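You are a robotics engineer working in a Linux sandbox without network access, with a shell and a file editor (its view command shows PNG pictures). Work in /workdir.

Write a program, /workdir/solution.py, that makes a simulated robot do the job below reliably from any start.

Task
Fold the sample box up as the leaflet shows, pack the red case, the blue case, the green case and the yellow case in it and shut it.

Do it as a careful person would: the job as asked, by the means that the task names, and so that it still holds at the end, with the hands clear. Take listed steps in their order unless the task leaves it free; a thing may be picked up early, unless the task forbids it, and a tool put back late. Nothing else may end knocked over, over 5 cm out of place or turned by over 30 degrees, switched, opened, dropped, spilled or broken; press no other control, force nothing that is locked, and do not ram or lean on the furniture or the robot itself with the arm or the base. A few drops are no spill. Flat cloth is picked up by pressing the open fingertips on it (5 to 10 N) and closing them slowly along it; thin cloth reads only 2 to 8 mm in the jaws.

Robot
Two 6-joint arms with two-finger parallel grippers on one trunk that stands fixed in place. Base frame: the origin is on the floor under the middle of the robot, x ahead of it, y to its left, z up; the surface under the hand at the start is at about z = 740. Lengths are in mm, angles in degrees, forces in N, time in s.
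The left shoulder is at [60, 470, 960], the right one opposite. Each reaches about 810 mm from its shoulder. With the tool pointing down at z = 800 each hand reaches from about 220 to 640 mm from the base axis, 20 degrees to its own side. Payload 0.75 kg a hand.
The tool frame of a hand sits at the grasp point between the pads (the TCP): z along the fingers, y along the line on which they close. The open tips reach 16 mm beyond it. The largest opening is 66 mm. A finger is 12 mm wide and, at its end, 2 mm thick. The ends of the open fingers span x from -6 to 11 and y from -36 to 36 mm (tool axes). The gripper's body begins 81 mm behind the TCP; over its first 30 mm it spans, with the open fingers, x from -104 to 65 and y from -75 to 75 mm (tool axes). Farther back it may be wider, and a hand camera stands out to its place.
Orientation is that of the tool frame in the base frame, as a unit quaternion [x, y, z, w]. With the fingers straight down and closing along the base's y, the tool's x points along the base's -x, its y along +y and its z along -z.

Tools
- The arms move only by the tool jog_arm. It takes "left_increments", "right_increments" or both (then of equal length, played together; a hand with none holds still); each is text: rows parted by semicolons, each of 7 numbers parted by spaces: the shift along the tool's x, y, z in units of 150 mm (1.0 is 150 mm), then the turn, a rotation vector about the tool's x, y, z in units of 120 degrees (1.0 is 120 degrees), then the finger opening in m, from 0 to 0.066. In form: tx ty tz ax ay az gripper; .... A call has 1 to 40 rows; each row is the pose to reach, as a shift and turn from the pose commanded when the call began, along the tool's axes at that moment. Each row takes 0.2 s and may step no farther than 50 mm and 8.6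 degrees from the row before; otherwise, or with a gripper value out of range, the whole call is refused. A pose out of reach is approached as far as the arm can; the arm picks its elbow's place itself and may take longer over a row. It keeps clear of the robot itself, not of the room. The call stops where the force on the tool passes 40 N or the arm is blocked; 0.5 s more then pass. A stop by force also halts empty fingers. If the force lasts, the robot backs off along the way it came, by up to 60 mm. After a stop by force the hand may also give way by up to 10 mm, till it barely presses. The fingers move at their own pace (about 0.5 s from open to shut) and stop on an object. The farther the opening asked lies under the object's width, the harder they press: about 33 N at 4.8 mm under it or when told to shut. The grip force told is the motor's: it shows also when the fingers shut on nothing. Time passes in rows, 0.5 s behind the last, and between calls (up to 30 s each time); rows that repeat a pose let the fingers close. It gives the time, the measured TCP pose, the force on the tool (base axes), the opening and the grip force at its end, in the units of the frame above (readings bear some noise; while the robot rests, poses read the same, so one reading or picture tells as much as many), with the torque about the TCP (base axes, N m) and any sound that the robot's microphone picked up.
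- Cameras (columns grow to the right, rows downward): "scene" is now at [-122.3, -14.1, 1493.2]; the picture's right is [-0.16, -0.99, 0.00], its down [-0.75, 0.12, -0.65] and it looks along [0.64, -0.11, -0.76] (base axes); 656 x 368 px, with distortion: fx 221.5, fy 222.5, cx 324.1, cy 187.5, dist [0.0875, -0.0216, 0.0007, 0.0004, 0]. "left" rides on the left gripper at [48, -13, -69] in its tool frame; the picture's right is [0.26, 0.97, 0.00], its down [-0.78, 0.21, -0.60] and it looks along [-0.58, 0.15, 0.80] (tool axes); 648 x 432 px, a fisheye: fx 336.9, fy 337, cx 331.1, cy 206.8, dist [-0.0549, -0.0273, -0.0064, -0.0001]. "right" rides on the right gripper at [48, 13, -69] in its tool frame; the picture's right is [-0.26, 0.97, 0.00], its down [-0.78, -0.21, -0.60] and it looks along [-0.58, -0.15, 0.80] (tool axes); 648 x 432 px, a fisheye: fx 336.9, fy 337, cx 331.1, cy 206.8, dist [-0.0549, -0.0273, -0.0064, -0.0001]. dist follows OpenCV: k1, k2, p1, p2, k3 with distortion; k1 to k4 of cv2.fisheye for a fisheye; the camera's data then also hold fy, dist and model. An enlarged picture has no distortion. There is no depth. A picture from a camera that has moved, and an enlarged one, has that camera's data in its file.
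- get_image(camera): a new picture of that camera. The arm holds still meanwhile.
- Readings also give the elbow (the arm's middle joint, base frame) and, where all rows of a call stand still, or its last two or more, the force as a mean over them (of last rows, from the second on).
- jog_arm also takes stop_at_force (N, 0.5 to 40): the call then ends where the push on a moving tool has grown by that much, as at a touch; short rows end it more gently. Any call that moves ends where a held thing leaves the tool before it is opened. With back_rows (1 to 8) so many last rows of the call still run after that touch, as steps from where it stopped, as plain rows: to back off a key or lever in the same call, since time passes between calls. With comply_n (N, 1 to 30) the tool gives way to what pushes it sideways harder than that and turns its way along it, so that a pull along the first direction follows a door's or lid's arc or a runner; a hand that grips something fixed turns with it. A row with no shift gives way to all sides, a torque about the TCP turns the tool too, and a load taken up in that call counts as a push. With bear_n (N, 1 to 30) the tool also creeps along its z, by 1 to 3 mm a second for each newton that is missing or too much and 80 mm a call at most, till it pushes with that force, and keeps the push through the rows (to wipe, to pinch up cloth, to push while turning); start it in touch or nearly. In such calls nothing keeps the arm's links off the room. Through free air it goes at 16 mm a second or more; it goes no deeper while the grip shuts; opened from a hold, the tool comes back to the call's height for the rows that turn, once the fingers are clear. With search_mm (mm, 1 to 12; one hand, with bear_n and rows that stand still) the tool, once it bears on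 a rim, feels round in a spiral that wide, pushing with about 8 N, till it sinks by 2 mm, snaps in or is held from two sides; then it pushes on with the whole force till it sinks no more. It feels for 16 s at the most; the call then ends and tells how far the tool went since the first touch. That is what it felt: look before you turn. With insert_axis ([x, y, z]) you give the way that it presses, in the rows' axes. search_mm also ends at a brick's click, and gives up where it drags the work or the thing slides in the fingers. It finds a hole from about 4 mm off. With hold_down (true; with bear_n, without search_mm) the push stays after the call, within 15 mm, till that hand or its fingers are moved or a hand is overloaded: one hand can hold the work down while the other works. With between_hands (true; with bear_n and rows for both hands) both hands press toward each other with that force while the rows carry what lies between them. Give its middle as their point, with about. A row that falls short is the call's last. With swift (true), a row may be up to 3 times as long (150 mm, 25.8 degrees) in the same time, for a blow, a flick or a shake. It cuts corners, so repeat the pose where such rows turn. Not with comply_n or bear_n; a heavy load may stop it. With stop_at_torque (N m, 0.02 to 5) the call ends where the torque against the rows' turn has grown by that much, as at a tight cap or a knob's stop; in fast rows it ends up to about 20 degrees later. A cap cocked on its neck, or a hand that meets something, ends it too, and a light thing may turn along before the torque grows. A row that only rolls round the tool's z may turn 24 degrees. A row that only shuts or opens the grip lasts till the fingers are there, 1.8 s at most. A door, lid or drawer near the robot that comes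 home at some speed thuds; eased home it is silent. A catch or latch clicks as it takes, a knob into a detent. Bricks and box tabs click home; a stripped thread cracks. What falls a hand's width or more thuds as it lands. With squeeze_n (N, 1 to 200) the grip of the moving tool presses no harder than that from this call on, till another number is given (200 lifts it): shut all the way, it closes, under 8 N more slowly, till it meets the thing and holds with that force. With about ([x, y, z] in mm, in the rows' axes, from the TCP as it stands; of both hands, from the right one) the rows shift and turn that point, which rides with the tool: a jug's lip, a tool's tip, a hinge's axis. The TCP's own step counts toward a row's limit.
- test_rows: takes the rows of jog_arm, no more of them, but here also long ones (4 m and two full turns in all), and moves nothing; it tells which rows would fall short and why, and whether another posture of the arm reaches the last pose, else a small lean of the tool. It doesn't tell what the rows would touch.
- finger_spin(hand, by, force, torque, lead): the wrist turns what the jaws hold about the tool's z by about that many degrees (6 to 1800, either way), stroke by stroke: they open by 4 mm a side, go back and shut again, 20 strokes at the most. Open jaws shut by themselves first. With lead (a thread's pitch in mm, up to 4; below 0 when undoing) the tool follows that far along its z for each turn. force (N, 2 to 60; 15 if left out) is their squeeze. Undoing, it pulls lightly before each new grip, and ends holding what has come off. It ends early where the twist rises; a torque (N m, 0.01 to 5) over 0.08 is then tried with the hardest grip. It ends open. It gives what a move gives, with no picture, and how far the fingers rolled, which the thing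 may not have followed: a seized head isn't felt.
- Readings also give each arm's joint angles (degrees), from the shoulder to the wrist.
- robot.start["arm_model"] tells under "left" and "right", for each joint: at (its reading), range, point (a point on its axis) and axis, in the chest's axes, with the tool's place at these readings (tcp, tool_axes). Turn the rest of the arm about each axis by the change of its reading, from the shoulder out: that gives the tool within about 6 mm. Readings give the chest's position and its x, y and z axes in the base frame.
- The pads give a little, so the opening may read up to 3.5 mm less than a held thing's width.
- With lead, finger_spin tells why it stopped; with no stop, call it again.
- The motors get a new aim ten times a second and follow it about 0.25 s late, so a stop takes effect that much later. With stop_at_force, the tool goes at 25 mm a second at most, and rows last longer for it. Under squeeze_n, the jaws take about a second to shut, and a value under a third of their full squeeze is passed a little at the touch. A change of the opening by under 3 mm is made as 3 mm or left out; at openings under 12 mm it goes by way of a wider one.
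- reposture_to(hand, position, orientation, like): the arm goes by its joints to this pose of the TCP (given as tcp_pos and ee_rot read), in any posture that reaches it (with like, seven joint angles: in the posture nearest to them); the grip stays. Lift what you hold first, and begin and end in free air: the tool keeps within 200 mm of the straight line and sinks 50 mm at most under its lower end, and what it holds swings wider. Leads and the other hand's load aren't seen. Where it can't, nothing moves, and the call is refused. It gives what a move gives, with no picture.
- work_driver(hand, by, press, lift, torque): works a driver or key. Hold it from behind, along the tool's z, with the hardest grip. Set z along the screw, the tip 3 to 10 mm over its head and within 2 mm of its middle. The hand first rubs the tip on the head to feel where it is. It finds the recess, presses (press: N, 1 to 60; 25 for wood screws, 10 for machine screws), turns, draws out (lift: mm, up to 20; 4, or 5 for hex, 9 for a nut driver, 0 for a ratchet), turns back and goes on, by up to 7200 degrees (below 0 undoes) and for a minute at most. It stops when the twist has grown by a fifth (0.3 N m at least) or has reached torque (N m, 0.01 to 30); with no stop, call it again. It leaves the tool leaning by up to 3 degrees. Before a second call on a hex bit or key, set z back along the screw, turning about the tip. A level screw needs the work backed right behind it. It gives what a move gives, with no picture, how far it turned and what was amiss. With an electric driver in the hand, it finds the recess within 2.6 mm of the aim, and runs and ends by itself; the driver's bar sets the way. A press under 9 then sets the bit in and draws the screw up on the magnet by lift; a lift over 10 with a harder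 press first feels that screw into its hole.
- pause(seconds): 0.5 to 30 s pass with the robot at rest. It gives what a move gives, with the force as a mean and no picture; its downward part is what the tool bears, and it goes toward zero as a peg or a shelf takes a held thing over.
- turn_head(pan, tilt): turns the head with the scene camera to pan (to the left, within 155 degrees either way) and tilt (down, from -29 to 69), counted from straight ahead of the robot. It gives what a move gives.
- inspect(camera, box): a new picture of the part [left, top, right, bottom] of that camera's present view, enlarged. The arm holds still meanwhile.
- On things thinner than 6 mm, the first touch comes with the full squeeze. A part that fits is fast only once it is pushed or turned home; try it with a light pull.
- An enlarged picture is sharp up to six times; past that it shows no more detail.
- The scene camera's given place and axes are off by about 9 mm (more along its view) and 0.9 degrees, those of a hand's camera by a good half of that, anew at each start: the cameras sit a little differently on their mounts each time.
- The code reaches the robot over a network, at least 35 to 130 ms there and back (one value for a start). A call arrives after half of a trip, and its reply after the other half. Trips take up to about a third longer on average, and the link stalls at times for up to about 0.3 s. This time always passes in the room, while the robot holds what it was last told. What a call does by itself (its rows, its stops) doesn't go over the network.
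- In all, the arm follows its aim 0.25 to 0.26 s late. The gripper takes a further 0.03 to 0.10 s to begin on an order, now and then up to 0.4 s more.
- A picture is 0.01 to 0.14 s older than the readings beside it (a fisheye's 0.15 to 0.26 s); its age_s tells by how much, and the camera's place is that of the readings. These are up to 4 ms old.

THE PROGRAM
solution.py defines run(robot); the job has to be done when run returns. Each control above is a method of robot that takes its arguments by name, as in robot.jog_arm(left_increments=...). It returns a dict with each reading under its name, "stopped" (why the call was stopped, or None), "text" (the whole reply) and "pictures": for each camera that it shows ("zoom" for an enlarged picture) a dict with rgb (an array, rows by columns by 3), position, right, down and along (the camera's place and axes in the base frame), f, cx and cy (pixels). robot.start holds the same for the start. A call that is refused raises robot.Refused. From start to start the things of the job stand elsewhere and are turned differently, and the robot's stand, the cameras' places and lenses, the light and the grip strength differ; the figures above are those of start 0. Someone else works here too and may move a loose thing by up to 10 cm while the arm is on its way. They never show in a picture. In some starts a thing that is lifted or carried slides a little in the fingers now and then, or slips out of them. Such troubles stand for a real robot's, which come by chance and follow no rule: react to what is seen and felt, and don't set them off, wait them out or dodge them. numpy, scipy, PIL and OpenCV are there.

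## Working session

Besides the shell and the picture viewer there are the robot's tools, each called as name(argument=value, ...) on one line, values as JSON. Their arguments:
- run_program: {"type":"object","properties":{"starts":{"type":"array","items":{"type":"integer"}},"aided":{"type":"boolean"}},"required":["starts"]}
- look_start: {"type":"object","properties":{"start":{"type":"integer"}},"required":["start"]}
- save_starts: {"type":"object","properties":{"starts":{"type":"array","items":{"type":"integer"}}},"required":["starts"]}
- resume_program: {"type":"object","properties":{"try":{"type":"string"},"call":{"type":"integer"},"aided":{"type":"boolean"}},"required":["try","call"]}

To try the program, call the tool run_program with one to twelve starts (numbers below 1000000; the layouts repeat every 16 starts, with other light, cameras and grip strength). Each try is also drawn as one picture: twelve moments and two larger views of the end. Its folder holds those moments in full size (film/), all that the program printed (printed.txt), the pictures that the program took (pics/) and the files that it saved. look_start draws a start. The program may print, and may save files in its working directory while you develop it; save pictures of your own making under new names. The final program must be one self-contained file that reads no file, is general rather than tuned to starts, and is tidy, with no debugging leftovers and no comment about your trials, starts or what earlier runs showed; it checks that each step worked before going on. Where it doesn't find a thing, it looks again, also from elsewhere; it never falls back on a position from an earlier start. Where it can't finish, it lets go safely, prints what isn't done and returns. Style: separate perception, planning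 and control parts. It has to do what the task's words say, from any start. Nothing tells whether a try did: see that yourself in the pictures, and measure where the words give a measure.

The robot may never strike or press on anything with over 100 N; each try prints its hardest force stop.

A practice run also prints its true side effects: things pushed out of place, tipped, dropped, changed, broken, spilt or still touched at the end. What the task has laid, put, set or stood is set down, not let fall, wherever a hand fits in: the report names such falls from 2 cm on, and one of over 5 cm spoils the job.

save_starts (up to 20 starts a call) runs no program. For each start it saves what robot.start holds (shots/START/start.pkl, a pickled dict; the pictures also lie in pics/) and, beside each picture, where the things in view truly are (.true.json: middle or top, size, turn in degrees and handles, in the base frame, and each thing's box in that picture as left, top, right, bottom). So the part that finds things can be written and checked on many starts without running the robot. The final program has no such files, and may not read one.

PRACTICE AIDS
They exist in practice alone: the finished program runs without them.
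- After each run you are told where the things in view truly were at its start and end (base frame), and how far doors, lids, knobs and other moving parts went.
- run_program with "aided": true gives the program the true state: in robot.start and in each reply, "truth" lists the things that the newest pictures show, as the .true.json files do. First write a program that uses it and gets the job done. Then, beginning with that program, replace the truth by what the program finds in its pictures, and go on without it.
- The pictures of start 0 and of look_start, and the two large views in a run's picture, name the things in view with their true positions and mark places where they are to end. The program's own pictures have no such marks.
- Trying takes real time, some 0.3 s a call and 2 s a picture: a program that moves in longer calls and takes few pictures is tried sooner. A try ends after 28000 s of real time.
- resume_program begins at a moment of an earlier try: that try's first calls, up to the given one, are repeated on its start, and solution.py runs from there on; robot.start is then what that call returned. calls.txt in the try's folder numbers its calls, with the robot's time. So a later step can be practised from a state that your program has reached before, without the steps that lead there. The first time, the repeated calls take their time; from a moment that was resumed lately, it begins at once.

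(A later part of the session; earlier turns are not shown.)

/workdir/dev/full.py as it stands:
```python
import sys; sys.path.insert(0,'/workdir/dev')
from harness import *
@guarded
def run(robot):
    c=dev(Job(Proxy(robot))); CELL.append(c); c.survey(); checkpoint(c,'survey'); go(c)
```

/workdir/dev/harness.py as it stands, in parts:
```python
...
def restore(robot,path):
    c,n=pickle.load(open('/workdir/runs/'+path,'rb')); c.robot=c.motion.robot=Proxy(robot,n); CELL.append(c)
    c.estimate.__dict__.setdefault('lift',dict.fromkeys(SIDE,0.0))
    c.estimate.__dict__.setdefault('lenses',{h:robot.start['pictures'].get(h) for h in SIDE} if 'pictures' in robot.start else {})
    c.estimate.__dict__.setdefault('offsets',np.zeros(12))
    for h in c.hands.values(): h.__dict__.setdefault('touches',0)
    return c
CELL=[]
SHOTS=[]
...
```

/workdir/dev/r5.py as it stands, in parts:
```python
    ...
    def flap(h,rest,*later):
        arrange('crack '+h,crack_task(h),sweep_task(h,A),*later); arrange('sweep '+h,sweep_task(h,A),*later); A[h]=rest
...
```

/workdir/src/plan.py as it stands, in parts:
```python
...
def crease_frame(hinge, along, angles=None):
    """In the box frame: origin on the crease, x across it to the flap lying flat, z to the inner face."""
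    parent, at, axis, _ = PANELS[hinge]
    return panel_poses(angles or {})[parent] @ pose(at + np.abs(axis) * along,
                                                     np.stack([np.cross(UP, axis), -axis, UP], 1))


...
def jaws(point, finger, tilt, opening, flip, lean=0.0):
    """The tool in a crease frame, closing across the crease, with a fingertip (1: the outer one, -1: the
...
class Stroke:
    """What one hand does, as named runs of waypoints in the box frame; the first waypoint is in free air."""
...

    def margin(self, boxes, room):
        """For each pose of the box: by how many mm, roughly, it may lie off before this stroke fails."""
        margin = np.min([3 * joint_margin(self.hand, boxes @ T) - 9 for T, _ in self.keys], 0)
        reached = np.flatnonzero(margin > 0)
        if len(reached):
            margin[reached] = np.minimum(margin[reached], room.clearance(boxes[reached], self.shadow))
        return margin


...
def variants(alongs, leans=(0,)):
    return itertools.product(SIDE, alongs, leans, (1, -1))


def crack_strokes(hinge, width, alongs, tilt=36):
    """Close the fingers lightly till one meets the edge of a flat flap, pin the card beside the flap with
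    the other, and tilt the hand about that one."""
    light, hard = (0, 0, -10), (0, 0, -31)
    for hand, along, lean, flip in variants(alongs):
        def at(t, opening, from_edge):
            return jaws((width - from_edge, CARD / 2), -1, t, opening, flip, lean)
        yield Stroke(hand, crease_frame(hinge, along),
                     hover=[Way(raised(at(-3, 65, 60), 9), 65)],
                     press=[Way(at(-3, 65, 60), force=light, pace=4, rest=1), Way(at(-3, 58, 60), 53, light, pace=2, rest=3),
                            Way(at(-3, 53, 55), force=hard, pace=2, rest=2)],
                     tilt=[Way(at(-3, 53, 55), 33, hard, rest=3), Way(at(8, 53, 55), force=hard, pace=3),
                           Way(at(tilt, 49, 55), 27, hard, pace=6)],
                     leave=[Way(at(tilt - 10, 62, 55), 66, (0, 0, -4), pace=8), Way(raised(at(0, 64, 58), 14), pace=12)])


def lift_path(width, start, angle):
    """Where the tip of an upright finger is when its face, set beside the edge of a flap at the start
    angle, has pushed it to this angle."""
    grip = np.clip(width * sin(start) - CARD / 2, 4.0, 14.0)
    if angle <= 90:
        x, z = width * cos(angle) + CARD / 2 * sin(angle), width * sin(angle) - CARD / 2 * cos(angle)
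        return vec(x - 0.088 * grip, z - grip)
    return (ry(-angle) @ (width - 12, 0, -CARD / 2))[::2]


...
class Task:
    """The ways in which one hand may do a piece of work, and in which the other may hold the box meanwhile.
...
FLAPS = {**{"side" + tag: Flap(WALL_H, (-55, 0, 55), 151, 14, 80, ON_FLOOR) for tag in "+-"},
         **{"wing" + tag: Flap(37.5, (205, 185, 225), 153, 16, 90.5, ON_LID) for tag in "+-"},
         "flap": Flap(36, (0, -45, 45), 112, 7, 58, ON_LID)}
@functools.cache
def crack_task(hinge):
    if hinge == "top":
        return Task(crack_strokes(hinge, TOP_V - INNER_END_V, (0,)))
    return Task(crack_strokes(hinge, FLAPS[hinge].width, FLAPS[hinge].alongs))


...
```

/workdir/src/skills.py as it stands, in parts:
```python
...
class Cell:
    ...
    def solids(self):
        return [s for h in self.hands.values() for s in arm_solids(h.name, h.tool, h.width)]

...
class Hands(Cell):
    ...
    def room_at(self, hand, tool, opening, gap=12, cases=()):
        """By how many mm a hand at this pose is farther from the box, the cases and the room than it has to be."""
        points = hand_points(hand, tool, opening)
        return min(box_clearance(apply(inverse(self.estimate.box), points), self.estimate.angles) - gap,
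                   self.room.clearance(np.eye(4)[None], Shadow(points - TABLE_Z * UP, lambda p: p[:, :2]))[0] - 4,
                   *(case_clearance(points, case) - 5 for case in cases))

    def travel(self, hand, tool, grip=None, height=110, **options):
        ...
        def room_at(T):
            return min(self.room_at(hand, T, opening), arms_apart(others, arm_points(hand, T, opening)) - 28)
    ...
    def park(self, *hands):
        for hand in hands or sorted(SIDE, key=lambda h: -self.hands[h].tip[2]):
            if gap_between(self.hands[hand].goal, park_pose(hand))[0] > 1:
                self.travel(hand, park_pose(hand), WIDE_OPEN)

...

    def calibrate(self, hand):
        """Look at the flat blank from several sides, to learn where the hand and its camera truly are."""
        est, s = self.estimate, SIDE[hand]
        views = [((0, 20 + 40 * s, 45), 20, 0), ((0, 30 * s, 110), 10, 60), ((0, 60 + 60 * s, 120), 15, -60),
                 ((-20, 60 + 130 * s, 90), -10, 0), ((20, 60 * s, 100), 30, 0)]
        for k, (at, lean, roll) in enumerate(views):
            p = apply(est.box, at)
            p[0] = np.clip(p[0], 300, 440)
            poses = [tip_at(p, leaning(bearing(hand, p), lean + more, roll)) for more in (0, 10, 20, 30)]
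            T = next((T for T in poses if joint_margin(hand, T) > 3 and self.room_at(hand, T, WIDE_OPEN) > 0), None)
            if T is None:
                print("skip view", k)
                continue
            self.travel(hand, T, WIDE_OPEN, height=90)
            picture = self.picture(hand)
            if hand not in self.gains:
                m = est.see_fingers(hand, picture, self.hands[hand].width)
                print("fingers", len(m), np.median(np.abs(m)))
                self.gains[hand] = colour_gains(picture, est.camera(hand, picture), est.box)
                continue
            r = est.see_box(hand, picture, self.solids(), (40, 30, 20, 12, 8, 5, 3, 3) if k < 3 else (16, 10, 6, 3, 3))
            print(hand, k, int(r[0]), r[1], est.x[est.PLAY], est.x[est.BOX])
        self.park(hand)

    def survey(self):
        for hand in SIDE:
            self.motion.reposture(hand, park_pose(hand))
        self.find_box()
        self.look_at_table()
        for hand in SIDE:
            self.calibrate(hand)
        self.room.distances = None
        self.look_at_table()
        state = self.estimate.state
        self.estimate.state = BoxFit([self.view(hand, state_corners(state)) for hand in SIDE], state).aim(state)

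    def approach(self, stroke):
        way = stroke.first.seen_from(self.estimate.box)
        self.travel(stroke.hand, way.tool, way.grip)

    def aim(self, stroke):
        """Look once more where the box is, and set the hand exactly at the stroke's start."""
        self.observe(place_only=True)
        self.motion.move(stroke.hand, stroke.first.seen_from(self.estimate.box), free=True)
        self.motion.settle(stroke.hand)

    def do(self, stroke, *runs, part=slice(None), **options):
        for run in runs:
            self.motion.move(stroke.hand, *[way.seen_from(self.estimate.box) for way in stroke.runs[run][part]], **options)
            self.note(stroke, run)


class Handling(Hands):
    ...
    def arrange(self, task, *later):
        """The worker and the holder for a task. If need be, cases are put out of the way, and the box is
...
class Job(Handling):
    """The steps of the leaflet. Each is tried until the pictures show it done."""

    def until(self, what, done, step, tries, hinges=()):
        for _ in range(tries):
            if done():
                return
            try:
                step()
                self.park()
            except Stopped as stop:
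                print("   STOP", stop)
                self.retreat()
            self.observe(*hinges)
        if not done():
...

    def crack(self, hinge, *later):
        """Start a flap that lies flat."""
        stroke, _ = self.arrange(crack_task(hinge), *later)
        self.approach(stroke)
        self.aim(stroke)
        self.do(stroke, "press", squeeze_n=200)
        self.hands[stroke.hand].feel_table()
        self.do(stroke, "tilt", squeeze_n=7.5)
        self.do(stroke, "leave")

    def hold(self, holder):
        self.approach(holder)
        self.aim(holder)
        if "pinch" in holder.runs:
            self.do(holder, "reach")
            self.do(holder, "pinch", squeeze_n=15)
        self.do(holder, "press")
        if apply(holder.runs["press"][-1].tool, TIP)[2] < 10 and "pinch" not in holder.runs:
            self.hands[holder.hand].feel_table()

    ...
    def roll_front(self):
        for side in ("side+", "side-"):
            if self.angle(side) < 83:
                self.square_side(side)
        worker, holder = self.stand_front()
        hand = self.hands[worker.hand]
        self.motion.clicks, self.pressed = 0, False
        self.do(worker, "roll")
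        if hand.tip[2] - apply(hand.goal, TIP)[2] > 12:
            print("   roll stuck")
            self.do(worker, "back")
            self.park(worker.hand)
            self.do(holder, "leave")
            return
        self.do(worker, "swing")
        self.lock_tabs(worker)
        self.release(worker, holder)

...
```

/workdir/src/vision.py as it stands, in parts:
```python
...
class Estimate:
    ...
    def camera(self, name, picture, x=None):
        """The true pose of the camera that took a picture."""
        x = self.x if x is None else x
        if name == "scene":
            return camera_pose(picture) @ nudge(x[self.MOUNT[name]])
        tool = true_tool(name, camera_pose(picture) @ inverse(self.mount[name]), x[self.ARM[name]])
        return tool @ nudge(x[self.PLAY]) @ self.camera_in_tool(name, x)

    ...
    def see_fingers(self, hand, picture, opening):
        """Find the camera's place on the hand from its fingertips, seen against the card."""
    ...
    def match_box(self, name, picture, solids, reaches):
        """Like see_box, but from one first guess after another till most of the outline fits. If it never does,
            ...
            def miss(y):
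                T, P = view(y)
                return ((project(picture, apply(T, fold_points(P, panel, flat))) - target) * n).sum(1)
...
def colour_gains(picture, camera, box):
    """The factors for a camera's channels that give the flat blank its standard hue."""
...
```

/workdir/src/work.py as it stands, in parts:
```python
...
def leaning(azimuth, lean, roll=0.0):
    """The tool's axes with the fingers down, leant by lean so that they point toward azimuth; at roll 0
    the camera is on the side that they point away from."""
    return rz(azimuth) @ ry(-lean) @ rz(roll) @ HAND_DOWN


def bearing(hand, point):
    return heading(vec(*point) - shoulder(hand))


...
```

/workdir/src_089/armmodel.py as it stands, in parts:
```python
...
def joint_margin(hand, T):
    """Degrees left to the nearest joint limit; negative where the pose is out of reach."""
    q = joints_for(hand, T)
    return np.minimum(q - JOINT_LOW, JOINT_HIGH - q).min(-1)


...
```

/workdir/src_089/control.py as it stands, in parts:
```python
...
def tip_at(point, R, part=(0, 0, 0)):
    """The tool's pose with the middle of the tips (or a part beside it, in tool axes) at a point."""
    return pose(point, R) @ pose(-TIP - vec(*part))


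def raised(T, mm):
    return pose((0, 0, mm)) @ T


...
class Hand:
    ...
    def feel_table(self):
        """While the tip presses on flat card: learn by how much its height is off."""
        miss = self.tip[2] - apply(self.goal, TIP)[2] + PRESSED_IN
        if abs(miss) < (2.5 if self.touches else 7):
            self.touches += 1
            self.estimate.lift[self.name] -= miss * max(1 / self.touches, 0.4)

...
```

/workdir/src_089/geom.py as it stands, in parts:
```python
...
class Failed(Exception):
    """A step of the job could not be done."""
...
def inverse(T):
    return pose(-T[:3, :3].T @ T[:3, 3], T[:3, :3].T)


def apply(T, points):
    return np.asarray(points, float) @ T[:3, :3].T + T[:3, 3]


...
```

```bash
cd /workdir; python - <<'E'
p='src/skills.py'; s=open(p).read()
a=s.index('    def calibrate'); b=s.index('    def survey')
s=s[:a]+'''    def calibrate(self, hand):
        """Look at the flat blank from several sides, to learn where the hand and its camera truly are."""
        est, s = self.estimate, SIDE[hand]
        views = [((0, 20 + 40 * s, 45), 20, 0), ((0, 30 * s, 110), 10, 60), ((0, 60 + 60 * s, 120), 15, -60),
                 ((-20, 60 + 130 * s, 90), -10, 0), ((20, 60 * s, 100), 30, 0),
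                 ((0, 60, 160), 10, 30), ((0, 60 + 90 * s, 150), 0, -30), ((0, 90 * s, 140), 20, 0)]
        matched = 0
        for at, lean, roll in views:
            p = apply(est.box, at)
            p[0] = np.clip(p[0], 300, 440)
            poses = [tip_at(p, leaning(bearing(hand, p), lean + more, roll)) for more in (0, 10, 20, 30)]
            T = next((T for T in poses if joint_margin(hand, T) > 3 and self.room_at(hand, T, WIDE_OPEN) > 0), None)
            if T is None or matched == 4:
                continue
            self.travel(hand, T, WIDE_OPEN, height=90)
            picture = self.picture(hand)
            if hand in self.gains:
                matched += est.match_box(hand, picture, self.solids(), (40, 30, 20, 12, 8, 5, 3, 3) if matched < 2 else (16, 10, 6, 3, 3))
            else:
                est.see_fingers(hand, picture, self.hands[hand].width)
                self.gains[hand] = colour_gains(picture, est.camera(hand, picture), est.box)
        self.park(hand)
        if matched < 2:
            raise Failed(f"the {hand} hand's camera does not find the box")

'''+s[b:]
a=s.index('    def crack(self'); b=s.index('    def hold(self')
s=s[:a]+'''    def crack(self, hinge, *later):
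        """Start a flap that lies flat. The outer finger has to graze the table: if it sticks on it, the hand
        is pulled outward and is slanted less at the next try; else it may have slipped over the edge."""
        stroke, _ = self.arrange(crack_task(hinge, self.slants[hinge]), *later)
        hand = self.hands[stroke.hand]
        self.approach(stroke)
        self.aim(stroke)
        try:
            self.do(stroke, "press", squeeze_n=200)
        finally:
            pulled = stroke.miss("press", inverse(self.estimate.box) @ hand.tool)[0]
            self.slants[hinge] = np.clip(self.slants[hinge] + (-1.25 if pulled > 4.5 else 0.5), 0.5, 5)
        hand.feel_table()
        self.do(stroke, "tilt", squeeze_n=7.5)
        self.do(stroke, "leave")

'''+s[b:]
s=s.replace('''    """The steps of the leaflet. Each is tried until the pictures show it done."""
''','''    """The steps of the leaflet. Each is tried until the pictures show it done."""

    def __init__(self, robot):
        super().__init__(robot)
        self.slants = dict.fromkeys(HINGES, CRACK_SLANT)
''')
s=s.replace('''        if hand.tip[2] - apply(hand.goal, TIP)[2] > 12:''','''        if worker.miss("roll", inverse(self.estimate.box) @ hand.tool)[2] > 12:''')
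open(p,'w').write(s)
p='src/plan.py'; s=open(p).read()
s=s.replace('''    def margin(self, boxes, room):''','''    def miss(self, run, tool):
        """How far the tip of a tool (box frame) is from the end of a run, along the stroke's own axes."""
        return (apply(tool, TIP) - apply(self.runs[run][-1].tool, TIP)) @ self.frame[:3, :3]

    def margin(self, boxes, room):''')
a=s.index('def crack_strokes'); b=s.index('def lift_path')
s=s[:a]+'''CRACK_SLANT = 3.0


def crack_strokes(hinge, width, alongs, slant, tilt=36):
    """Close the fingers lightly, the outer one slanted down to the table, till it meets the edge of a flat flap.
    Pin the card beside the flap with the inner one, and tilt the hand about that."""
    light, hard = (0, 0, -10), (0, 0, -31)
    for hand, along, lean, flip in variants(alongs):
        def at(opening, from_edge, t=-slant):
            return jaws((width - from_edge, CARD / 2), -1, t, opening, flip, lean)
        yield Stroke(hand, crease_frame(hinge, along),
                     hover=[Way(raised(at(65, 60), 9), 65)],
                     press=[Way(at(65, 60), force=light, pace=4, rest=1), Way(at(58, 60), 53, light, pace=2, rest=3),
                            Way(at(53, 55), force=hard, pace=2, rest=2)],
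                     tilt=[Way(at(53, 55), 33, hard, rest=3), Way(at(53, 55, 8), force=hard, pace=3),
                           Way(at(49, 55, tilt), 27, hard, pace=6)],
                     leave=[Way(at(62, 55, tilt - 10), 66, (0, 0, -4), pace=8), Way(raised(at(64, 58, 0), 14), pace=12)])


'''+s[b:]
s=s.replace('''def crack_task(hinge):
    if hinge == "top":
        return Task(crack_strokes(hinge, TOP_V - INNER_END_V, (0,)))
    return Task(crack_strokes(hinge, FLAPS[hinge].width, FLAPS[hinge].alongs))''','''def crack_task(hinge, slant=CRACK_SLANT):
    if hinge == "top":
        return Task(crack_strokes(hinge, TOP_V - INNER_END_V, (0,), slant))
    return Task(crack_strokes(hinge, FLAPS[hinge].width, FLAPS[hinge].alongs, slant))''')
open(p,'w').write(s)
p='dev/harness.py'; s=open(p).read()
s=s.replace("    for h in c.hands.values(): h.__dict__.setdefault('touches',0)\n","    for h in c.hands.values(): h.__dict__.setdefault('touches',0)\n    c.__dict__.setdefault('slants',dict.fromkeys(HINGES,3.0))\n")
open(p,'w').write(s)
E
cp dev/full.py solution.py; python -c "
import sys; sys.path.insert(0,'/workdir/src')
from skills import *
print(crack_task('top',np.float64(2.5)).workers[0].miss('press',np.eye(4)))"
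```

```text
[-141.87477787    3.55         14.35591377]
```

run_program(starts=[4,5,9,11], aided=true)

```text
start 4: the program ran to its end; ended at 1695 s after 1027 calls; force stops 0; side effects: none; picture: runs/100_start4/film.png
truly, at the start (base frame, mm): sample box middle [324.0, -94.0, 741.0], turned 1.0 degrees; red case middle [441.0, -327.0, 749.0], turned -116.0 degrees; sample box inside top [324.0, -93.0, 743.0], turned 1.0 degrees; blue case middle [300.0, -313.0, 749.0], turned -54.0 degrees; green case middle [313.0, 262.0, 749.0], turned 141.0 degrees; yellow case middle [575.0, 270.0, 749.0], turned 176.0 degrees; sample box front wall middle [327.0, -194.0, 741.0], turned to -0.0 degrees (shut 90.0, open 0.0); sample box wall top middle [328.0, -219.0, 741.0], turned to -0.0 degrees (shut 90.0, open 0.0); sample box inner wall middle [328.0, -245.0, 741.0], turned to 0.0 degrees (shut 90.0, open 0.0); sample box right front ear middle [441.0, -193.0, 741.0], turned to -0.0 degrees (shut 90.0, open 0.0); sample box lid middle [319.0, 99.0, 741.0], turned to 0.0 degrees (shut 90.0, open 0.0); sample box right side middle [438.0, -91.0, 741.0], turned to 0.0 degrees (shut 90.0, open 0.0); sample box lid flap middle [317.0, 188.0, 741.0], turned to 0.0 degrees (shut 90.0, open 0.0); sample box right lid wing middle [423.0, 104.0, 741.0], turned to 0.0 degrees (shut 90.0, open 0.0); sample box left front ear middle [213.0, -199.0, 741.0], turned to -0.0 degrees (shut 90.0, open 0.0); sample box back wall middle [322.0, 5.0, 741.0], turned to -0.0 degrees (shut 90.0, open 0.0)
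truly, at the end (base frame, mm): yellow case middle [329.0, 3.0, 752.0], turned -175.0 degrees; sample box wall top middle [379.0, -95.0, 787.0], turned to 88.7 degrees (shut 90.0, open 0.0); sample box front wall middle [379.0, -99.0, 764.0], turned to 89.3 degrees (shut 90.0, open 0.0); sample box inner wall middle [378.0, -91.0, 765.0], turned to 90.4 degrees (shut 90.0, open 0.0); sample box lid flap middle [378.0, -87.0, 763.0], turned to 84.7 degrees (shut 90.0, open 0.0); sample box back wall middle [365.0, 55.0, 764.0], turned to 87.4 degrees (shut 90.0, open 0.0); notebook middle [666.0, 540.0, 774.0], turned -95.0 degrees
truly, parts that move: sample box front wall turns from 90 (shut) to 0 (open) degrees: -0 at the start, -0.2 to 90.6 on the way, 89.3 at the end; sample box wall top turns from 90 (shut) to 0 (open) degrees: -0 at the start, -0 to 97.8 on the way, 88.7 at the end; sample box inner wall turns from 90 (shut) to 0 (open) degrees: 0 at the start, -0.4 to 110.5 on the way, 90.4 at the end; sample box right front ear turns from 90 (shut) to 0 (open) degrees: -0 at the start, -23.8 to 135.7 on the way, 89.6 at the end; sample box lid turns from 90 (shut) to 0 (open) degrees: 0 at the start, -2.3 to 94.9 on the way, 94.9 at the end; sample box right side turns from 90 (shut) to 0 (open) degrees: 0 at the start, 0 to 144.7 on the way, 90.8 at the end; sample box lid flap turns from 90 (shut) to 0 (open) degrees: 0 at the start, 0 to 115.9 on the way, 84.7 at the end; sample box right lid wing turns from 90 (shut) to 0 (open) degrees: 0 at the start, 0 to 172 on the way, 101.3 at the end

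start 5: the program ran to its end; ended at 1402 s after 835 calls; force stops 0; side effects: none; picture: runs/100_start5/film.png
truly, at the start (base frame, mm): sample box middle [351.0, -157.0, 741.0], turned 32.0 degrees; red case middle [304.0, -405.0, 749.0], turned 62.0 degrees; sample box inside top [350.0, -155.0, 743.0], turned 32.0 degrees; blue case middle [624.0, -335.0, 749.0], turned 89.0 degrees; green case middle [291.0, 227.0, 749.0], turned -54.0 degrees; yellow case middle [491.0, 348.0, 749.0], turned -16.0 degrees; sample box inner wall middle [431.0, -284.0, 741.0], turned to 0.0 degrees (shut 90.0, open 0.0); sample box wall top middle [417.0, -263.0, 741.0], turned to -0.0 degrees (shut 90.0, open 0.0); sample box front wall middle [404.0, -241.0, 741.0], turned to -0.0 degrees (shut 90.0, open 0.0); sample box left front ear middle [308.0, -303.0, 741.0], turned to -0.0 degrees (shut 90.0, open 0.0); sample box right front ear middle [502.0, -183.0, 741.0], turned to -0.0 degrees (shut 90.0, open 0.0); sample box right lid wing middle [336.0, 65.0, 741.0], turned to 0.0 degrees (shut 90.0, open 0.0); sample box lid middle [249.0, 7.0, 741.0], turned to -0.0 degrees (shut 90.0, open 0.0); sample box lid flap middle [202.0, 83.0, 741.0], turned to 0.0 degrees (shut 90.0, open 0.0); sample box right back ear middle [396.0, -13.0, 741.0], turned to 0.0 degrees (shut 90.0, open 0.0); sample box back wall middle [299.0, -72.0, 741.0], turned to -0.0 degrees (shut 90.0, open 0.0)
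truly, at the end (base frame, mm): yellow case middle [373.0, -60.0, 752.0], turned -166.0 degrees; sample box wall top middle [435.0, -148.0, 787.0], turned to 88.3 degrees (shut 90.0, open 0.0); sample box front wall middle [435.0, -152.0, 764.0], turned to 89.3 degrees (shut 90.0, open 0.0); sample box inner wall middle [434.0, -145.0, 765.0], turned to 90.8 degrees (shut 90.0, open 0.0); sample box left side middle [327.0, -100.0, 764.0], turned to 89.7 degrees (shut 90.0, open 0.0); sample box left lid wing middle [332.0, -94.0, 766.0], turned to 95.6 degrees (shut 90.0, open 0.0); sample box lid middle [414.0, -70.0, 783.0], turned to 95.2 degrees (shut 90.0, open 0.0)
truly, parts that move: sample box inner wall turns from 90 (shut) to 0 (open) degrees: 0 at the start, -1.2 to 113 on the way, 90.8 at the end; sample box wall top turns from 90 (shut) to 0 (open) degrees: -0 at the start, -0 to 97.9 on the way, 88.3 at the end; sample box front wall turns from 90 (shut) to 0 (open) degrees: -0 at the start, -0.2 to 90.6 on the way, 89.3 at the end; sample box left front ear turns from 90 (shut) to 0 (open) degrees: -0 at the start, -29.1 to 140.2 on the way, 89.6 at the end; sample box right front ear turns from 90 (shut) to 0 (open) degrees: -0 at the start, -16.2 to 138.9 on the way, 89.6 at the end; sample box right lid wing turns from 90 (shut) to 0 (open) degrees: 0 at the start, 0 to 172 on the way, 101.2 at the end; sample box lid turns from 90 (shut) to 0 (open) degrees: -0 at the start, -0.9 to 95.2 on the way, 95.2 at the end; sample box lid flap turns from 90 (shut) to 0 (open) degrees: 0 at the start, 0 to 118.8 on the way, 84.4 at the end

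start 9: the program ran to its end; ended at 2058 s after 1149 calls; force stops 1, the hardest at 41 N; side effects: none; picture: runs/100_start9/film.png
truly, at the start (base frame, mm): sample box middle [451.0, 26.0, 741.0], turned 5.0 degrees; red case middle [479.0, -271.0, 749.0], turned -61.0 degrees; sample box inside top [451.0, 28.0, 743.0], turned 5.0 degrees; blue case middle [523.0, -348.0, 749.0], turned -63.0 degrees; green case middle [418.0, 445.0, 749.0], turned 20.0 degrees; yellow case middle [337.0, 381.0, 749.0], turned -50.0 degrees; sample box left back ear middle [330.0, 116.0, 741.0], turned to 0.0 degrees (shut 90.0, open 0.0); sample box left lid wing middle [332.0, 214.0, 741.0], turned to 0.0 degrees (shut 90.0, open 0.0); sample box back wall middle [443.0, 125.0, 741.0], turned to -0.0 degrees (shut 90.0, open 0.0); sample box left front ear middle [345.0, -84.0, 741.0], turned to -0.0 degrees (shut 90.0, open 0.0); sample box left side middle [337.0, 17.0, 741.0], turned to 0.0 degrees (shut 90.0, open 0.0); sample box lid middle [436.0, 219.0, 741.0], turned to 0.0 degrees (shut 90.0, open 0.0); sample box lid flap middle [429.0, 308.0, 741.0], turned to 0.0 degrees (shut 90.0, open 0.0); sample box front wall middle [459.0, -73.0, 741.0], turned to -0.0 degrees (shut 90.0, open 0.0); sample box wall top middle [461.0, -98.0, 741.0], turned to -0.0 degrees (shut 90.0, open 0.0); sample box inner wall middle [463.0, -124.0, 741.0], turned to 0.0 degrees (shut 90.0, open 0.0)
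truly, at the end (base frame, mm): yellow case middle [345.0, -18.0, 752.0], turned -89.0 degrees; sample box wall top middle [389.0, -118.0, 787.0], turned to 89.5 degrees (shut 90.0, open 0.0); sample box front wall middle [389.0, -121.0, 764.0], turned to 89.3 degrees (shut 90.0, open 0.0); sample box inner wall middle [389.0, -114.0, 764.0], turned to 89.6 degrees (shut 90.0, open 0.0); sample box lid flap middle [389.0, -110.0, 762.0], turned to 84.5 degrees (shut 90.0, open 0.0); sample box left side middle [295.0, -48.0, 764.0], turned to 89.6 degrees (shut 90.0, open 0.0)
truly, parts that move: sample box left back ear turns from 90 (shut) to 0 (open) degrees: 0 at the start, -21 to 156.4 on the way, 91.3 at the end; sample box left lid wing turns from 90 (shut) to 0 (open) degrees: 0 at the start, 0 to 160.3 on the way, 94.4 at the end; sample box back wall turns from 90 (shut) to 0 (open) degrees: -0 at the start, -0.4 to 90.6 on the way, 87.4 at the end; sample box left front ear turns from 90 (shut) to 0 (open) degrees: -0 at the start, -20.6 to 141.8 on the way, 89.6 at the end; sample box left side turns from 90 (shut) to 0 (open) degrees: 0 at the start, 0 to 145.4 on the way, 89.6 at the end; sample box lid turns from 90 (shut) to 0 (open) degrees: 0 at the start, -0.9 to 95.2 on the way, 95.2 at the end; sample box lid flap turns from 90 (shut) to 0 (open) degrees: 0 at the start, 0 to 111.6 on the way, 84.5 at the end; sample box front wall turns from 90 (shut) to 0 (open) degrees: -0 at the start, -0.2 to 90.6 on the way, 89.3 at the end

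start 11: the program ran to its end; ended at 1556 s after 919 calls; force stops 0; side effects: none; picture: runs/100_start11/film.png
truly, at the start (base frame, mm): sample box middle [347.0, -36.0, 741.0], turned 10.0 degrees; red case middle [458.0, -371.0, 749.0], turned 8.0 degrees; sample box inside top [347.0, -34.0, 743.0], turned 10.0 degrees; blue case middle [447.0, -263.0, 749.0], turned 149.0 degrees; green case middle [378.0, 417.0, 749.0], turned -119.0 degrees; yellow case middle [435.0, 279.0, 749.0], turned 129.0 degrees; sample box right lid wing middle [415.0, 176.0, 741.0], turned to 0.0 degrees (shut 90.0, open 0.0); sample box right back ear middle [442.0, 81.0, 741.0], turned to 0.0 degrees (shut 90.0, open 0.0); sample box lid middle [313.0, 154.0, 741.0], turned to 0.0 degrees (shut 90.0, open 0.0); sample box back wall middle [329.0, 62.0, 741.0], turned to -0.0 degrees (shut 90.0, open 0.0); sample box leaflet middle [631.0, 119.0, 873.0], turned -80.0 degrees; sample box inner wall middle [374.0, -184.0, 741.0], turned to 0.0 degrees (shut 90.0, open 0.0); sample box wall top middle [369.0, -159.0, 741.0], turned to -0.0 degrees (shut 90.0, open 0.0); sample box right side middle [459.0, -16.0, 741.0], turned to 0.0 degrees (shut 90.0, open 0.0); sample box lid flap middle [297.0, 242.0, 741.0], turned to 0.0 degrees (shut 90.0, open 0.0); sample box front wall middle [365.0, -134.0, 741.0], turned to -0.0 degrees (shut 90.0, open 0.0)
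truly, at the end (base frame, mm): yellow case middle [312.0, -22.0, 752.0], turned 93.0 degrees; sample box wall top middle [357.0, -119.0, 787.0], turned to 88.7 degrees (shut 90.0, open 0.0); sample box front wall middle [357.0, -123.0, 764.0], turned to 89.4 degrees (shut 90.0, open 0.0); sample box inner wall middle [357.0, -115.0, 765.0], turned to 90.4 degrees (shut 90.0, open 0.0); sample box lid flap middle [356.0, -111.0, 763.0], turned to 85.1 degrees (shut 90.0, open 0.0); notebook middle [666.0, 540.0, 774.0], turned -95.0 degrees; sample box left side middle [261.0, -51.0, 764.0], turned to 89.6 degrees (shut 90.0, open 0.0); sample box lid middle [352.0, -39.0, 784.0], turned to 94.5 degrees (shut 90.0, open 0.0); sample box left lid wing middle [267.0, -46.0, 767.0], turned to 94.7 degrees (shut 90.0, open 0.0)
truly, parts that move: sample box right lid wing turns from 90 (shut) to 0 (open) degrees: 0 at the start, 0 to 172 on the way, 101.4 at the end; sample box right back ear turns from 90 (shut) to 0 (open) degrees: 0 at the start, -27.9 to 158.4 on the way, 89.4 at the end; sample box lid turns from 90 (shut) to 0 (open) degrees: 0 at the start, -0.9 to 94.5 on the way, 94.5 at the end; sample box back wall turns from 90 (shut) to 0 (open) degrees: -0 at the start, -0.3 to 90.6 on the way, 87.4 at the end; sample box inner wall turns from 90 (shut) to 0 (open) degrees: 0 at the start, -1.2 to 111.8 on the way, 90.4 at the end; sample box wall top turns from 90 (shut) to 0 (open) degrees: -0 at the start, -0 to 98 on the way, 88.7 at the end; sample box right side turns from 90 (shut) to 0 (open) degrees: 0 at the start, 0 to 146.6 on the way, 91.3 at the end; sample box lid flap turns from 90 (shut) to 0 (open) degrees: 0 at the start, 0 to 121.2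 on the way, 85.1 at the end
```

```bash
cd /workdir; cp -r src src_100; for s in 4 5 9 11; do echo == $s; grep -E "^(sync|==|   STOP|Trace|geom|   match|   roll stuck|   [lr] (rock|again|drag))" runs/100_start$s/out.txt | awk '/^==/{printf "\n%s %s:", $2, ($3=="t"?"":$3); next} /^sync/{sub(/.*err \[[^]]*\]/,""); printf " |%s", $0; next} /match/{printf " %s", $3; next} /(rock|again|drag) tip/{printf " <%s %s>", $2, $NF; next} {printf " [%s]", substr($0,4,50)}' | cut -c1-700; echo; done
```

```text
== 4
 0.82 0.84 0.87 0.86 0.93 0.92 0.95 0.91
side+ : |  side+:1/0 |  side+:16/16 |  fe+:0/-9 side+:84/85 be+:0/-9
side- : |   |  side-:17/19 |  fe-:0/-6 side-:82/84 be-:0/-6
back ear+: |   |   |  be+:93/92
back ear-: |  be-:93/92
front ear+: |  fe+:80/79
front ear-: |  fe-:84/84
front : |  front:1/-0 top:4/11 inner:7/1 fe+:81/79 side+:80/79 fe-:84/83 side-:79/80 |   |   |  front:48/47 top:47/53 inner:11/5 fe+:81/82 side+:86/85 fe-:83/84 side-:84/84 <drag click> |  front:90/89 top:88/82 inner:91/98 fe+:85/90 side+:93/92 fe-:85/90 side-:88/89 |  front:90/89 top:94/89 inner:85/90 fe+:85/90 side+:92/92 fe-:85/90 side-:88/89
red : |   |  
blue : |   |  
green : |   |  
yellow : |   |  
wing- : |  fe-:94/90 |  wing-:5/4 |  wing-:28/27 |  wing-:95/95
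wing+ : |  wing+:0/0 |  wing+:-0/0 |  wing+:-1/0 |  wing+:-1/0 |  wing+:7/8 |  wing+:23/25 |  wing+:102/102
flap : |  flap:3/1 |  top:82/89 inner:97/90 fe+:82/90 flap:1/1 |  top:79/89 flap:24/26 |  flap:66/67
lid : |  lid:2/-1 flap:62/64 back:3/5 |  top:98/89 inner:80/90 lid:2/-0 flap:59/60 back:7/8 |  lid:1/0 flap:60/58 back:40/41 |  lid:69/67 fe-:99/90 back:90/91 |  lid:70/69 back:91/91 |  lid:95/95 flap:76/85 back:88/87

== 5
 0.93 0.81 0.92 0.86 0.97 0.9 0.85 0.93
side+ : |  side+:17/18 |  side+:82/84
side- : |  side-:18/19 |  fe-:0/-13 side-:86/86 be-:0/-13
back ear+: |   |  be+:88/89
back ear-: |   |   |  be-:91/90
front ear+: |  fe+:81/81
front ear-: |  fe-:83/82
front : |  inner:4/-1 top:6/8 front:-1/-0 fe-:83/82 fe+:82/81 side-:80/80 side+:79/79 |  inner:8/11 top:50/50 front:50/47 fe-:85/84 fe+:83/82 side-:86/87 side+:85/85 <drag 10.0> <rock 32.9> <rock click> |  inner:103/98 top:74/81 front:88/89 fe-:92/90 fe+:85/90 side-:88/89 side+:91/92 |  inner:88/90 top:90/89 front:88/89 fe-:95/90 fe+:85/90 side-:88/89 side+:92/92
red : |   |  
blue : |   |  
green : |   |  
yellow : |   |  
wing- : |   |  inner:86/90 top:93/89 wing-:7/7 |  wing-:26/27 |  wing-:96/96
wing+ : |  inner:101/91 top:76/88 wing+:-0/0 |  inner:81/91 top:97/88 wing+:1/3 |  wing+:22/24 |  wing+:100/102
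flap : |  inner:84/91 flap:26/26 |  inner:77/91 top:101/88 flap:67/69
lid : |  lid:-0/-1 flap:65/66 back:6/6 |  inner:82/91 top:93/88 fe-:99/90 lid:1/0 flap:66/66 back:39/41 |  lid:67/65 back:90/91 wing-:92/96 |  lid:69/68 back:90/90 |  lid:70/69 back:90/90 |  inner:96/91 top:84/88 lid:96/95 flap:58/84 back:88/87

== 9
 0.94 0.68 0.73 0.75 0.89 0.79 0.94 0.88
side+ : |   |   |  side+:5/5 |  side+:19/19 |  be+:0/-7 side+:84/84 fe+:0/-7
side- : |   |  side-:1/0 |  side-:1/0 |  side-:5/2 |  side-:21/21 |  be-:0/-7 fe-:0/-7 side-:84/85
back ear+: |   |  be+:91/91
back ear-: |  be-:93/92
front ear+: |  fe+:81/80
front ear-: |  fe-:82/83
front : |  fe-:84/83 side-:82/81 front:-1/-0 top:8/10 inner:4/-1 side+:79/79 fe+:82/80 |  fe-:83/83 side-:84/86 front:48/48 top:52/53 inner:9/8 side+:85/85 fe+:81/82 <drag click> |  fe-:84/90 side-:88/89 front:91/89 top:88/81 inner:90/98 side+:93/92 fe+:84/90 |  fe-:85/90 side-:88/89 front:91/89 top:96/89 inner:81/90 side+:92/92 fe+:84/90
red : |   |  
blue : |   |  
green : |   |  
yellow : |   |  
wing- : |   |  wing-:1/1 [STOP stopped in row 1 (left hand): the force on th] |  wing-:2/1 |  wing-:0/0 top:100/89 inner:78/90 |  wing-:-0/0 |  wing-:1/0 |  wing-:-0/0 |  wing-:-1/0 |  wing-:0/1 |  wing-:-1/1 inner:76/90 |  wing-:1/1 |  wing-:1/1 |  wing-:8/9 inner:78/90 |  wing-:29/31 |  wing-:94/95
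wing+ : |  wing+:-0/0 |  wing+:-1/0 |  wing+:5/6 |  wing+:24/25 |  top:97/88 inner:81/91 wing+:101/102
flap : |  flap:23/24 |  flap:64/64
lid : |  back:4/6 lid:1/-1 flap:62/63 |  back:40/40 lid:1/0 flap:64/63 |  be-:84/91 back:89/91 lid:68/65 |  back:89/91 lid:71/68 |  back:87/87 lid:96/95 flap:71/84 top:101/90 be+:82/90

== 11
 0.97 0.85 0.94 0.92 0.92 0.91 0.9 0.88
side+ : |  side+:0/0 |  side+:19/19 |  be+:0/-12 side+:85/86 fe+:0/-12
side- : |   |   |  side-:5/4 |  side-:15/15 |  side-:82/84
back ear+: |   |  be+:94/93
back ear-: |  be-:93/92
front ear+: |  fe+:81/80
front ear-: |  fe-:83/83
front : |  inner:3/-1 top:5/8 side+:81/80 front:-0/-0 fe-:82/83 fe+:82/80 side-:78/79 |  inner:7/-1 top:4/11 side+:81/80 front:0/-0 fe-:83/83 fe+:81/80 side-:79/79 |  inner:-1/2 top:58/54 side+:87/86 front:47/47 fe-:84/83 fe+:83/83 side-:83/84 |  side-:83/84 <drag click> |  inner:90/99 top:88/80 side+:91/92 front:91/89 fe-:84/90 fe+:85/90 side-:88/89 |  inner:80/90 top:98/89 side+:92/92 front:91/89 fe-:84/90 fe+:84/90 side-:88/89
red : |   |  
blue : |   |  
green : |   |  
yellow : |   |  
wing- : |   |  inner:73/90 top:106/89 wing-:25/24 |  inner:76/90 top:102/89 wing-:94/95
wing+ : |   |  wing+:1/1 |  wing+:3/5 |  wing+:21/24 |  wing+:101/102 inner:71/90 top:108/89 fe-:81/90
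flap : |  flap:26/26 |  flap:70/70 front:95/89
lid : |  lid:3/-1 back:4/6 inner:82/90 top:96/89 flap:68/69 |  lid:3/-0 back:38/40 flap:65/66 front:102/89 |  lid:69/67 back:89/91 |  lid:72/69 back:89/91 |  lid:95/94 back:88/87 flap:56/85 front:95/89
```

View /workdir/runs/100_start9/film.png

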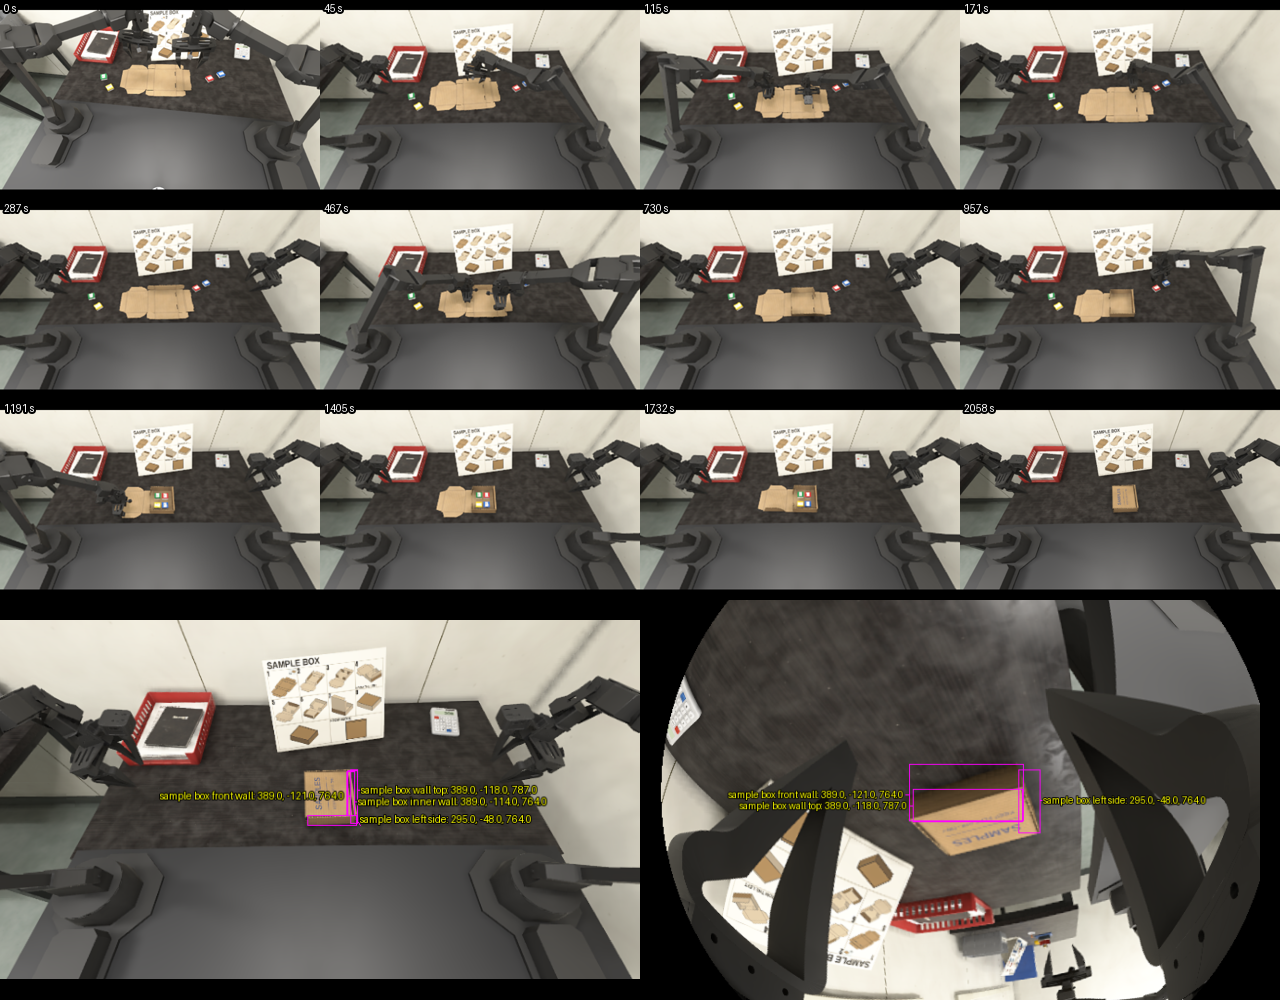

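```bash
cd /workdir; sed -n '/== wing-/,/== flap/p' runs/100_start9/out.txt | grep -v "leave\|CHECK" | cut -c1-130 | head -62;  sed -n '/== lid/,$p' runs/100_start9/out.txt | grep -v "CHECK" | cut -c1-150 | tail -22
```

```text
== wing- t 1076.9
   r press tip [ -0.6 -31.9   2. ] off [-0.6 -1.9 -0.8] F [-0.4 -2.1 13.9] w 0.0 25.4  
   l press tip [ -1.6 191.    2. ] off [-1.6  1.  -0.8] F [-1.1 -0.3 12.3] w 0.0 26.0  
   slid to [377.6 -16.3  -1.1] for [380. -20.] -0.31 2 hands
sync 624 [372. -19.  -2.] err [ 0.1  0.4 -0.1]  
   l press tip [12.6 -2.7 -0.5] off [ 3.6 -2.7 -0.6] F [ 1.6 -3.4 29.3] w 53.0 0.2  
   l tilt tip [-1.3 -4.1  9.9] off [-3.6 -4.1 -5.9] F [-1.7 -1.2 16.4] w 28.9 0.0  
sync 642 [374. -22.  -2.] err [1.3 0.4 0.1]  wing-:1/1
   l press tip [17.1 -2.3 -0.5] off [ 8.2 -2.3 -0.2] F [ 6.7 -2.7 38.9] w 53.8 3.3  
   STOP stopped in row 1 (left hand): the force on the tool passed its limit at 41 N (the readings are from after the stop); the c
sync 663 [373. -22.  -1.] err [ 0.4 -0.6  0.5]  wing-:2/1
   l press tip [10.7 -1.5 -0.9] off [ 1.7 -1.5 -1.2] F [ 0.4 -0.7 27. ] w 55.8 6.7  
   l tilt tip [-4.4 -2.5  8.7] off [-6.7 -2.5 -7.1] F [-2.8  1.1 15. ] w 25.7 0.0  
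sync 681 [374. -22.  -1.] err [1.5 0.4 0.7]  wing-:0/0 top:100/89 inner:78/90
   l press tip [12.4 -3.1 -0.5] off [ 3.5 -3.1 -0.6] F [ 1.4 -3.5 34.4] w 55.4 8.6  
   l tilt tip [-2.5 -3.9  9.3] off [-4.8 -3.9 -6.5] F [-2.8  0.2 15.9] w 28.1 0.0  
sync 700 [374. -25.  -1.] err [ 0.5 -0.6  0.7]  wing-:-0/0
   l press tip [13.9 -1.1 -0.4] off [ 5.  -1.1 -0.3] F [ 2.3 -2.4 32.9] w 53.0 1.8  
   l tilt tip [ 0.3 -2.1  9.1] off [-2.  -2.1 -6.7] F [-0.9 -0.9 16.3] w 26.5 0.1  
sync 718 [376. -28.  -1.] err [ 0.1 -1.2  0.4]  wing-:1/0
   l press tip [ 9.9 -3.2 -0.5] off [ 0.9 -3.2 -1. ] F [ 1.3 -2.6 26.2] w 56.2 8.8  
   l tilt tip [-4.3 -4.1  9.4] off [-6.6 -4.1 -6.4] F [-3.7 -1.3 16. ] w 27.7 0.0  
sync 737 [376. -29.  -1.] err [ 1.1 -0.   0.4]  wing-:-0/0
   l press tip [11.  -0.5 -0.6] off [ 2.  -0.5 -0.8] F [ 1.3  0.  25.7] w 55.8 7.7  
   l tilt tip [-2.9 -2.1  9.4] off [-5.2 -2.1 -6.4] F [-2.2  1.9 14.4] w 28.5 0.0  
sync 756 [376. -29.  -1.] err [0.1 0.2 0.4]  wing-:-1/0
   l press tip [13.2 -0.6 -0.3] off [ 4.2 -0.6 -0.3] F [ 1.8 -0.4 25.6] w 53.0 0.8  
   l tilt tip [-0.  -2.3  8.8] off [-2.3 -2.3 -7. ] F [-3.   1.5 12.4] w 25.4 0.2  
sync 778 [379. -32.  -1.] err [ 1.1 -0.8  0.4]  wing-:0/1
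   l press tip [17.5 -0.8 -0.3] off [ 8.5 -0.8 -0.1] F [ 4.  -2.8 30.9] w 53.8 3.5  
   l tilt tip [ 3.  -1.7  9.3] off [ 0.7 -1.7 -6.5] F [ 1.5  0.  15.9] w 27.7 0.0  
sync 796 [382. -36.  -2.] err [ 1.3 -0.6  0.3]  wing-:-1/1 inner:76/90
   l press tip [10.7 -0.2 -0.6] off [ 1.7 -0.2 -1. ] F [ 2.1  1.5 23.4] w 54.6 6.4  
   l tilt tip [-2.7 -2.   9.2] off [-5.  -2.  -6.6] F [-3.5  1.5 14.8] w 26.5 0.2  
sync 814 [382. -36.  -2.] err [0.9 0.4 0.2]  wing-:1/1
   l press tip [12.4 -2.4 -0.5] off [ 3.5 -2.4 -0.6] F [ 2.6 -1.7 29.3] w 55.0 6.4  
   l tilt tip [-2.4 -3.5  8.8] off [-4.7 -3.5 -7. ] F [-3.6  1.3 15.2] w 26.1 0.1  
sync 832 [382. -39.  -2.] err [-0.1 -0.6  0.3]  wing-:1/1
   l press tip [14.9 -1.7 -0.5] off [ 6.  -1.7 -0.3] F [ 4.  -3.7 30.7] w 54.6 3.6  
   l tilt tip [ 0.7 -2.7  9.8] off [-1.6 -2.7 -6. ] F [-1.1 -0.6 16.4] w 29.2 0.0  
sync 854 [385. -42.  -2.] err [ 1.9 -0.6  0.3]  wing-:8/9 inner:78/90
   l press tip [10.5 -1.8 -0.5] off [ 1.5 -1.8 -1. ] F [ 2.6 -2.7 26.5] w 55.0 7.6  
   l tilt tip [ 1.7 -3.3 14.8] off [-0.6 -3.3 -1. ] F [ 2.5 -4.7 25.5] w 44.9 5.7  
sync 875 [387. -44.  -2.] err [ 1.7 -0.4  0.3]  wing-:29/31
   r press tip [-3.2 96.6  2.3] off [-3.2 -3.4 -0.5] F [-2.2 -4.  27. ] w 0.0 24.5  
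   l fold tip [-53.6   0.4  10.9] off [ 1.5  0.4 -2. ] F [ 3.8 -1.   4.6] w 65.9 0.1  
   l press tip [-54.7   0.4   9.1] off [ 0.4  0.4 -3.7] F [4.1 0.8 3.8] w 65.9 0.1  
sync 903 [386. -44.  -2.] err [ 0.5 -0.   0.2]  wing-:94/95
== wing+ t 1651.5
   l press tip [10.7  0.7 -1.6] off [ 1.7  0.7 -1.6] F [ 3.3 -3.7 20.2] w 55.4 6.3  
   l tilt tip [-5.7 -1.1  8.8] off [-8.1 -1.1 -7. ] F [-0.5 -1.  16.1] w 25.0 0.1  
sync 923 [385. -43.  -3.] err [1.3 0.1 0. ]  wing+:-0/0
   l press tip [10.6  1.8 -1.7] off [ 1.6  1.8 -1.4] F [ 5.2 -4.3 22.2] w 52.6 0.1  
   l tilt tip [-5.6  0.4  9.3] off [-7.9  0.4 -6.5] F [ 1.5 -2.8 14.3] w 25.7 0.0  
sync 942 [382. -43.  -2.] err [-0.5  0.1  0.5]  wing+:-1/0
   l press tip [12.1  1.1 -1.1] off [ 3.1  1.1 -0.6] F [ 4.1 -3.  20.7] w 53.4 1.0  
   l tilt tip [-4.7  0.5  9.3] off [-7.   0.5 -6.5] F [-4.1  0.2 23.4] w 26.5 0.0  
sync 959 [382. -42.  -2.] err [-0.5 -0.1  0.9]  wing+:5/6
   l press tip [12.3 -0.8 -0.9] off [ 3.4 -0.8 -0.2] F [ 3.  -2.7 19.5] w 53.8 1.5  
   l tilt tip [ 4.1  1.  13.6] off [ 1.8  1.  -2.2] F [ 6.  -2.4 21.2] w 41.0 5.4  
sync 978 [381. -40.  -0.] err [-0.3 -0.2  0.4]  wing+:24/25
   r press tip [-40.4 145.3   4.3] off [-0.4 -4.7 -1.1] F [ 0.2 -3.8 25. ] w 0.0 24.3  
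   r press tip [ -2.2 -13.    2.6] off [-2.2 -3.  -0.2] F [ 0.  -2.2 19.1] w 0.0 23.2  
   l fold tip [-40.    0.8 189.5] off [ 0.7  0.8 -1.9] F [ 4.2  1.1 -0.7] w 65.9 0.4  
   l leave tip [189.3   0.8 218.2] off [ 0.4  0.8 -0.4] F [-0.  -0.3 -1.2] w 65.9 0.0  
   r leave tip [ 0.2 -9.4 20. ] off [0.2 0.6 2.2] F [-0.3  0.6 -1.1] w 0.0 23.2  
sync 1108 [384. -40.   2.] err [-0.2 -0.3  0.5]  back:40/40 lid:1/0 flap:64/63
   r press tip [-6.9 -1.8 46.5] off [-1.9 -1.8  0. ] F [ 0.8  0.7 17. ] w 0.0 24.8  
   l fold tip [-70.   -1.6  91. ] off [ 2.6 -1.6 -1.6] F [3.5 1.3 0.8] w 0.0 25.2  
   r off tip [38.9 -0.2 52.6] off [-1.1 -0.2  0.1] F [ 2.2 -1.8  0.6] w 0.0 25.3  
   l low tip [-78.3  -1.2  80.6] off [ 1.3 -1.2 -0.5] F [2.4 1.1 2.5] w 0.0 25.1  
sync 1124 [383. -43.   2.] err [ 0.2 -0.9  0.7]  be-:84/91 back:89/91 lid:68/65
   lid short 4.0
sync 1130 [384. -43.   2.] err [ 0.6 -0.9  0.7]  back:89/91 lid:71/68
   lid short 0.72
   r brace tip [-10.4   0.2  49.2] off [ 2.6  0.2 -3.3] F [ 4.1 -1.7 -1.6] w 0.0 25.4  
   l tuck tip [-78.3  -1.4  75. ] off [-1.7 -1.7  3.1] F [2.3 2.  5.4] w 0.0 25.0  
   l tuck tip [-78.5  -1.3  71.9] off [-1.9 -1.6  4. ] F [2.3 1.  5.4] w 0.0 24.6  
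   l tuck tip [-77.8  -1.3  66. ] off [-1.2 -1.6  2.1] F [3.8 1.6 5.7] w 0.0 25.1  
   l tuck tip [-77.1  -1.1  60.4] off [-0.5 -1.4  0.5] F [2.2 0.9 3.7] w 0.0 25.6  
   r leave tip [25.2  0.7 66.2] off [ 0.2  0.7 -0.3] F [-1.2  2.4 -1.7] w 0.0 25.5  
   l press tip [-79.4   0.9  43.5] off [ 1.6  0.9 -4.1] F [-1.1 -0.5  8.1] w 0.0 25.2  
   l leave tip [-68.5   0.8 106.9] off [ 0.5  0.8 -0.7] F [-2.6 -1.3 -2.1] w 0.0 24.8  
sync 1149 [384. -41.   2.] err [-0.4 -0.   0.7]  back:87/87 lid:96/95 flap:71/84 top:101/90 be+:82/90
```

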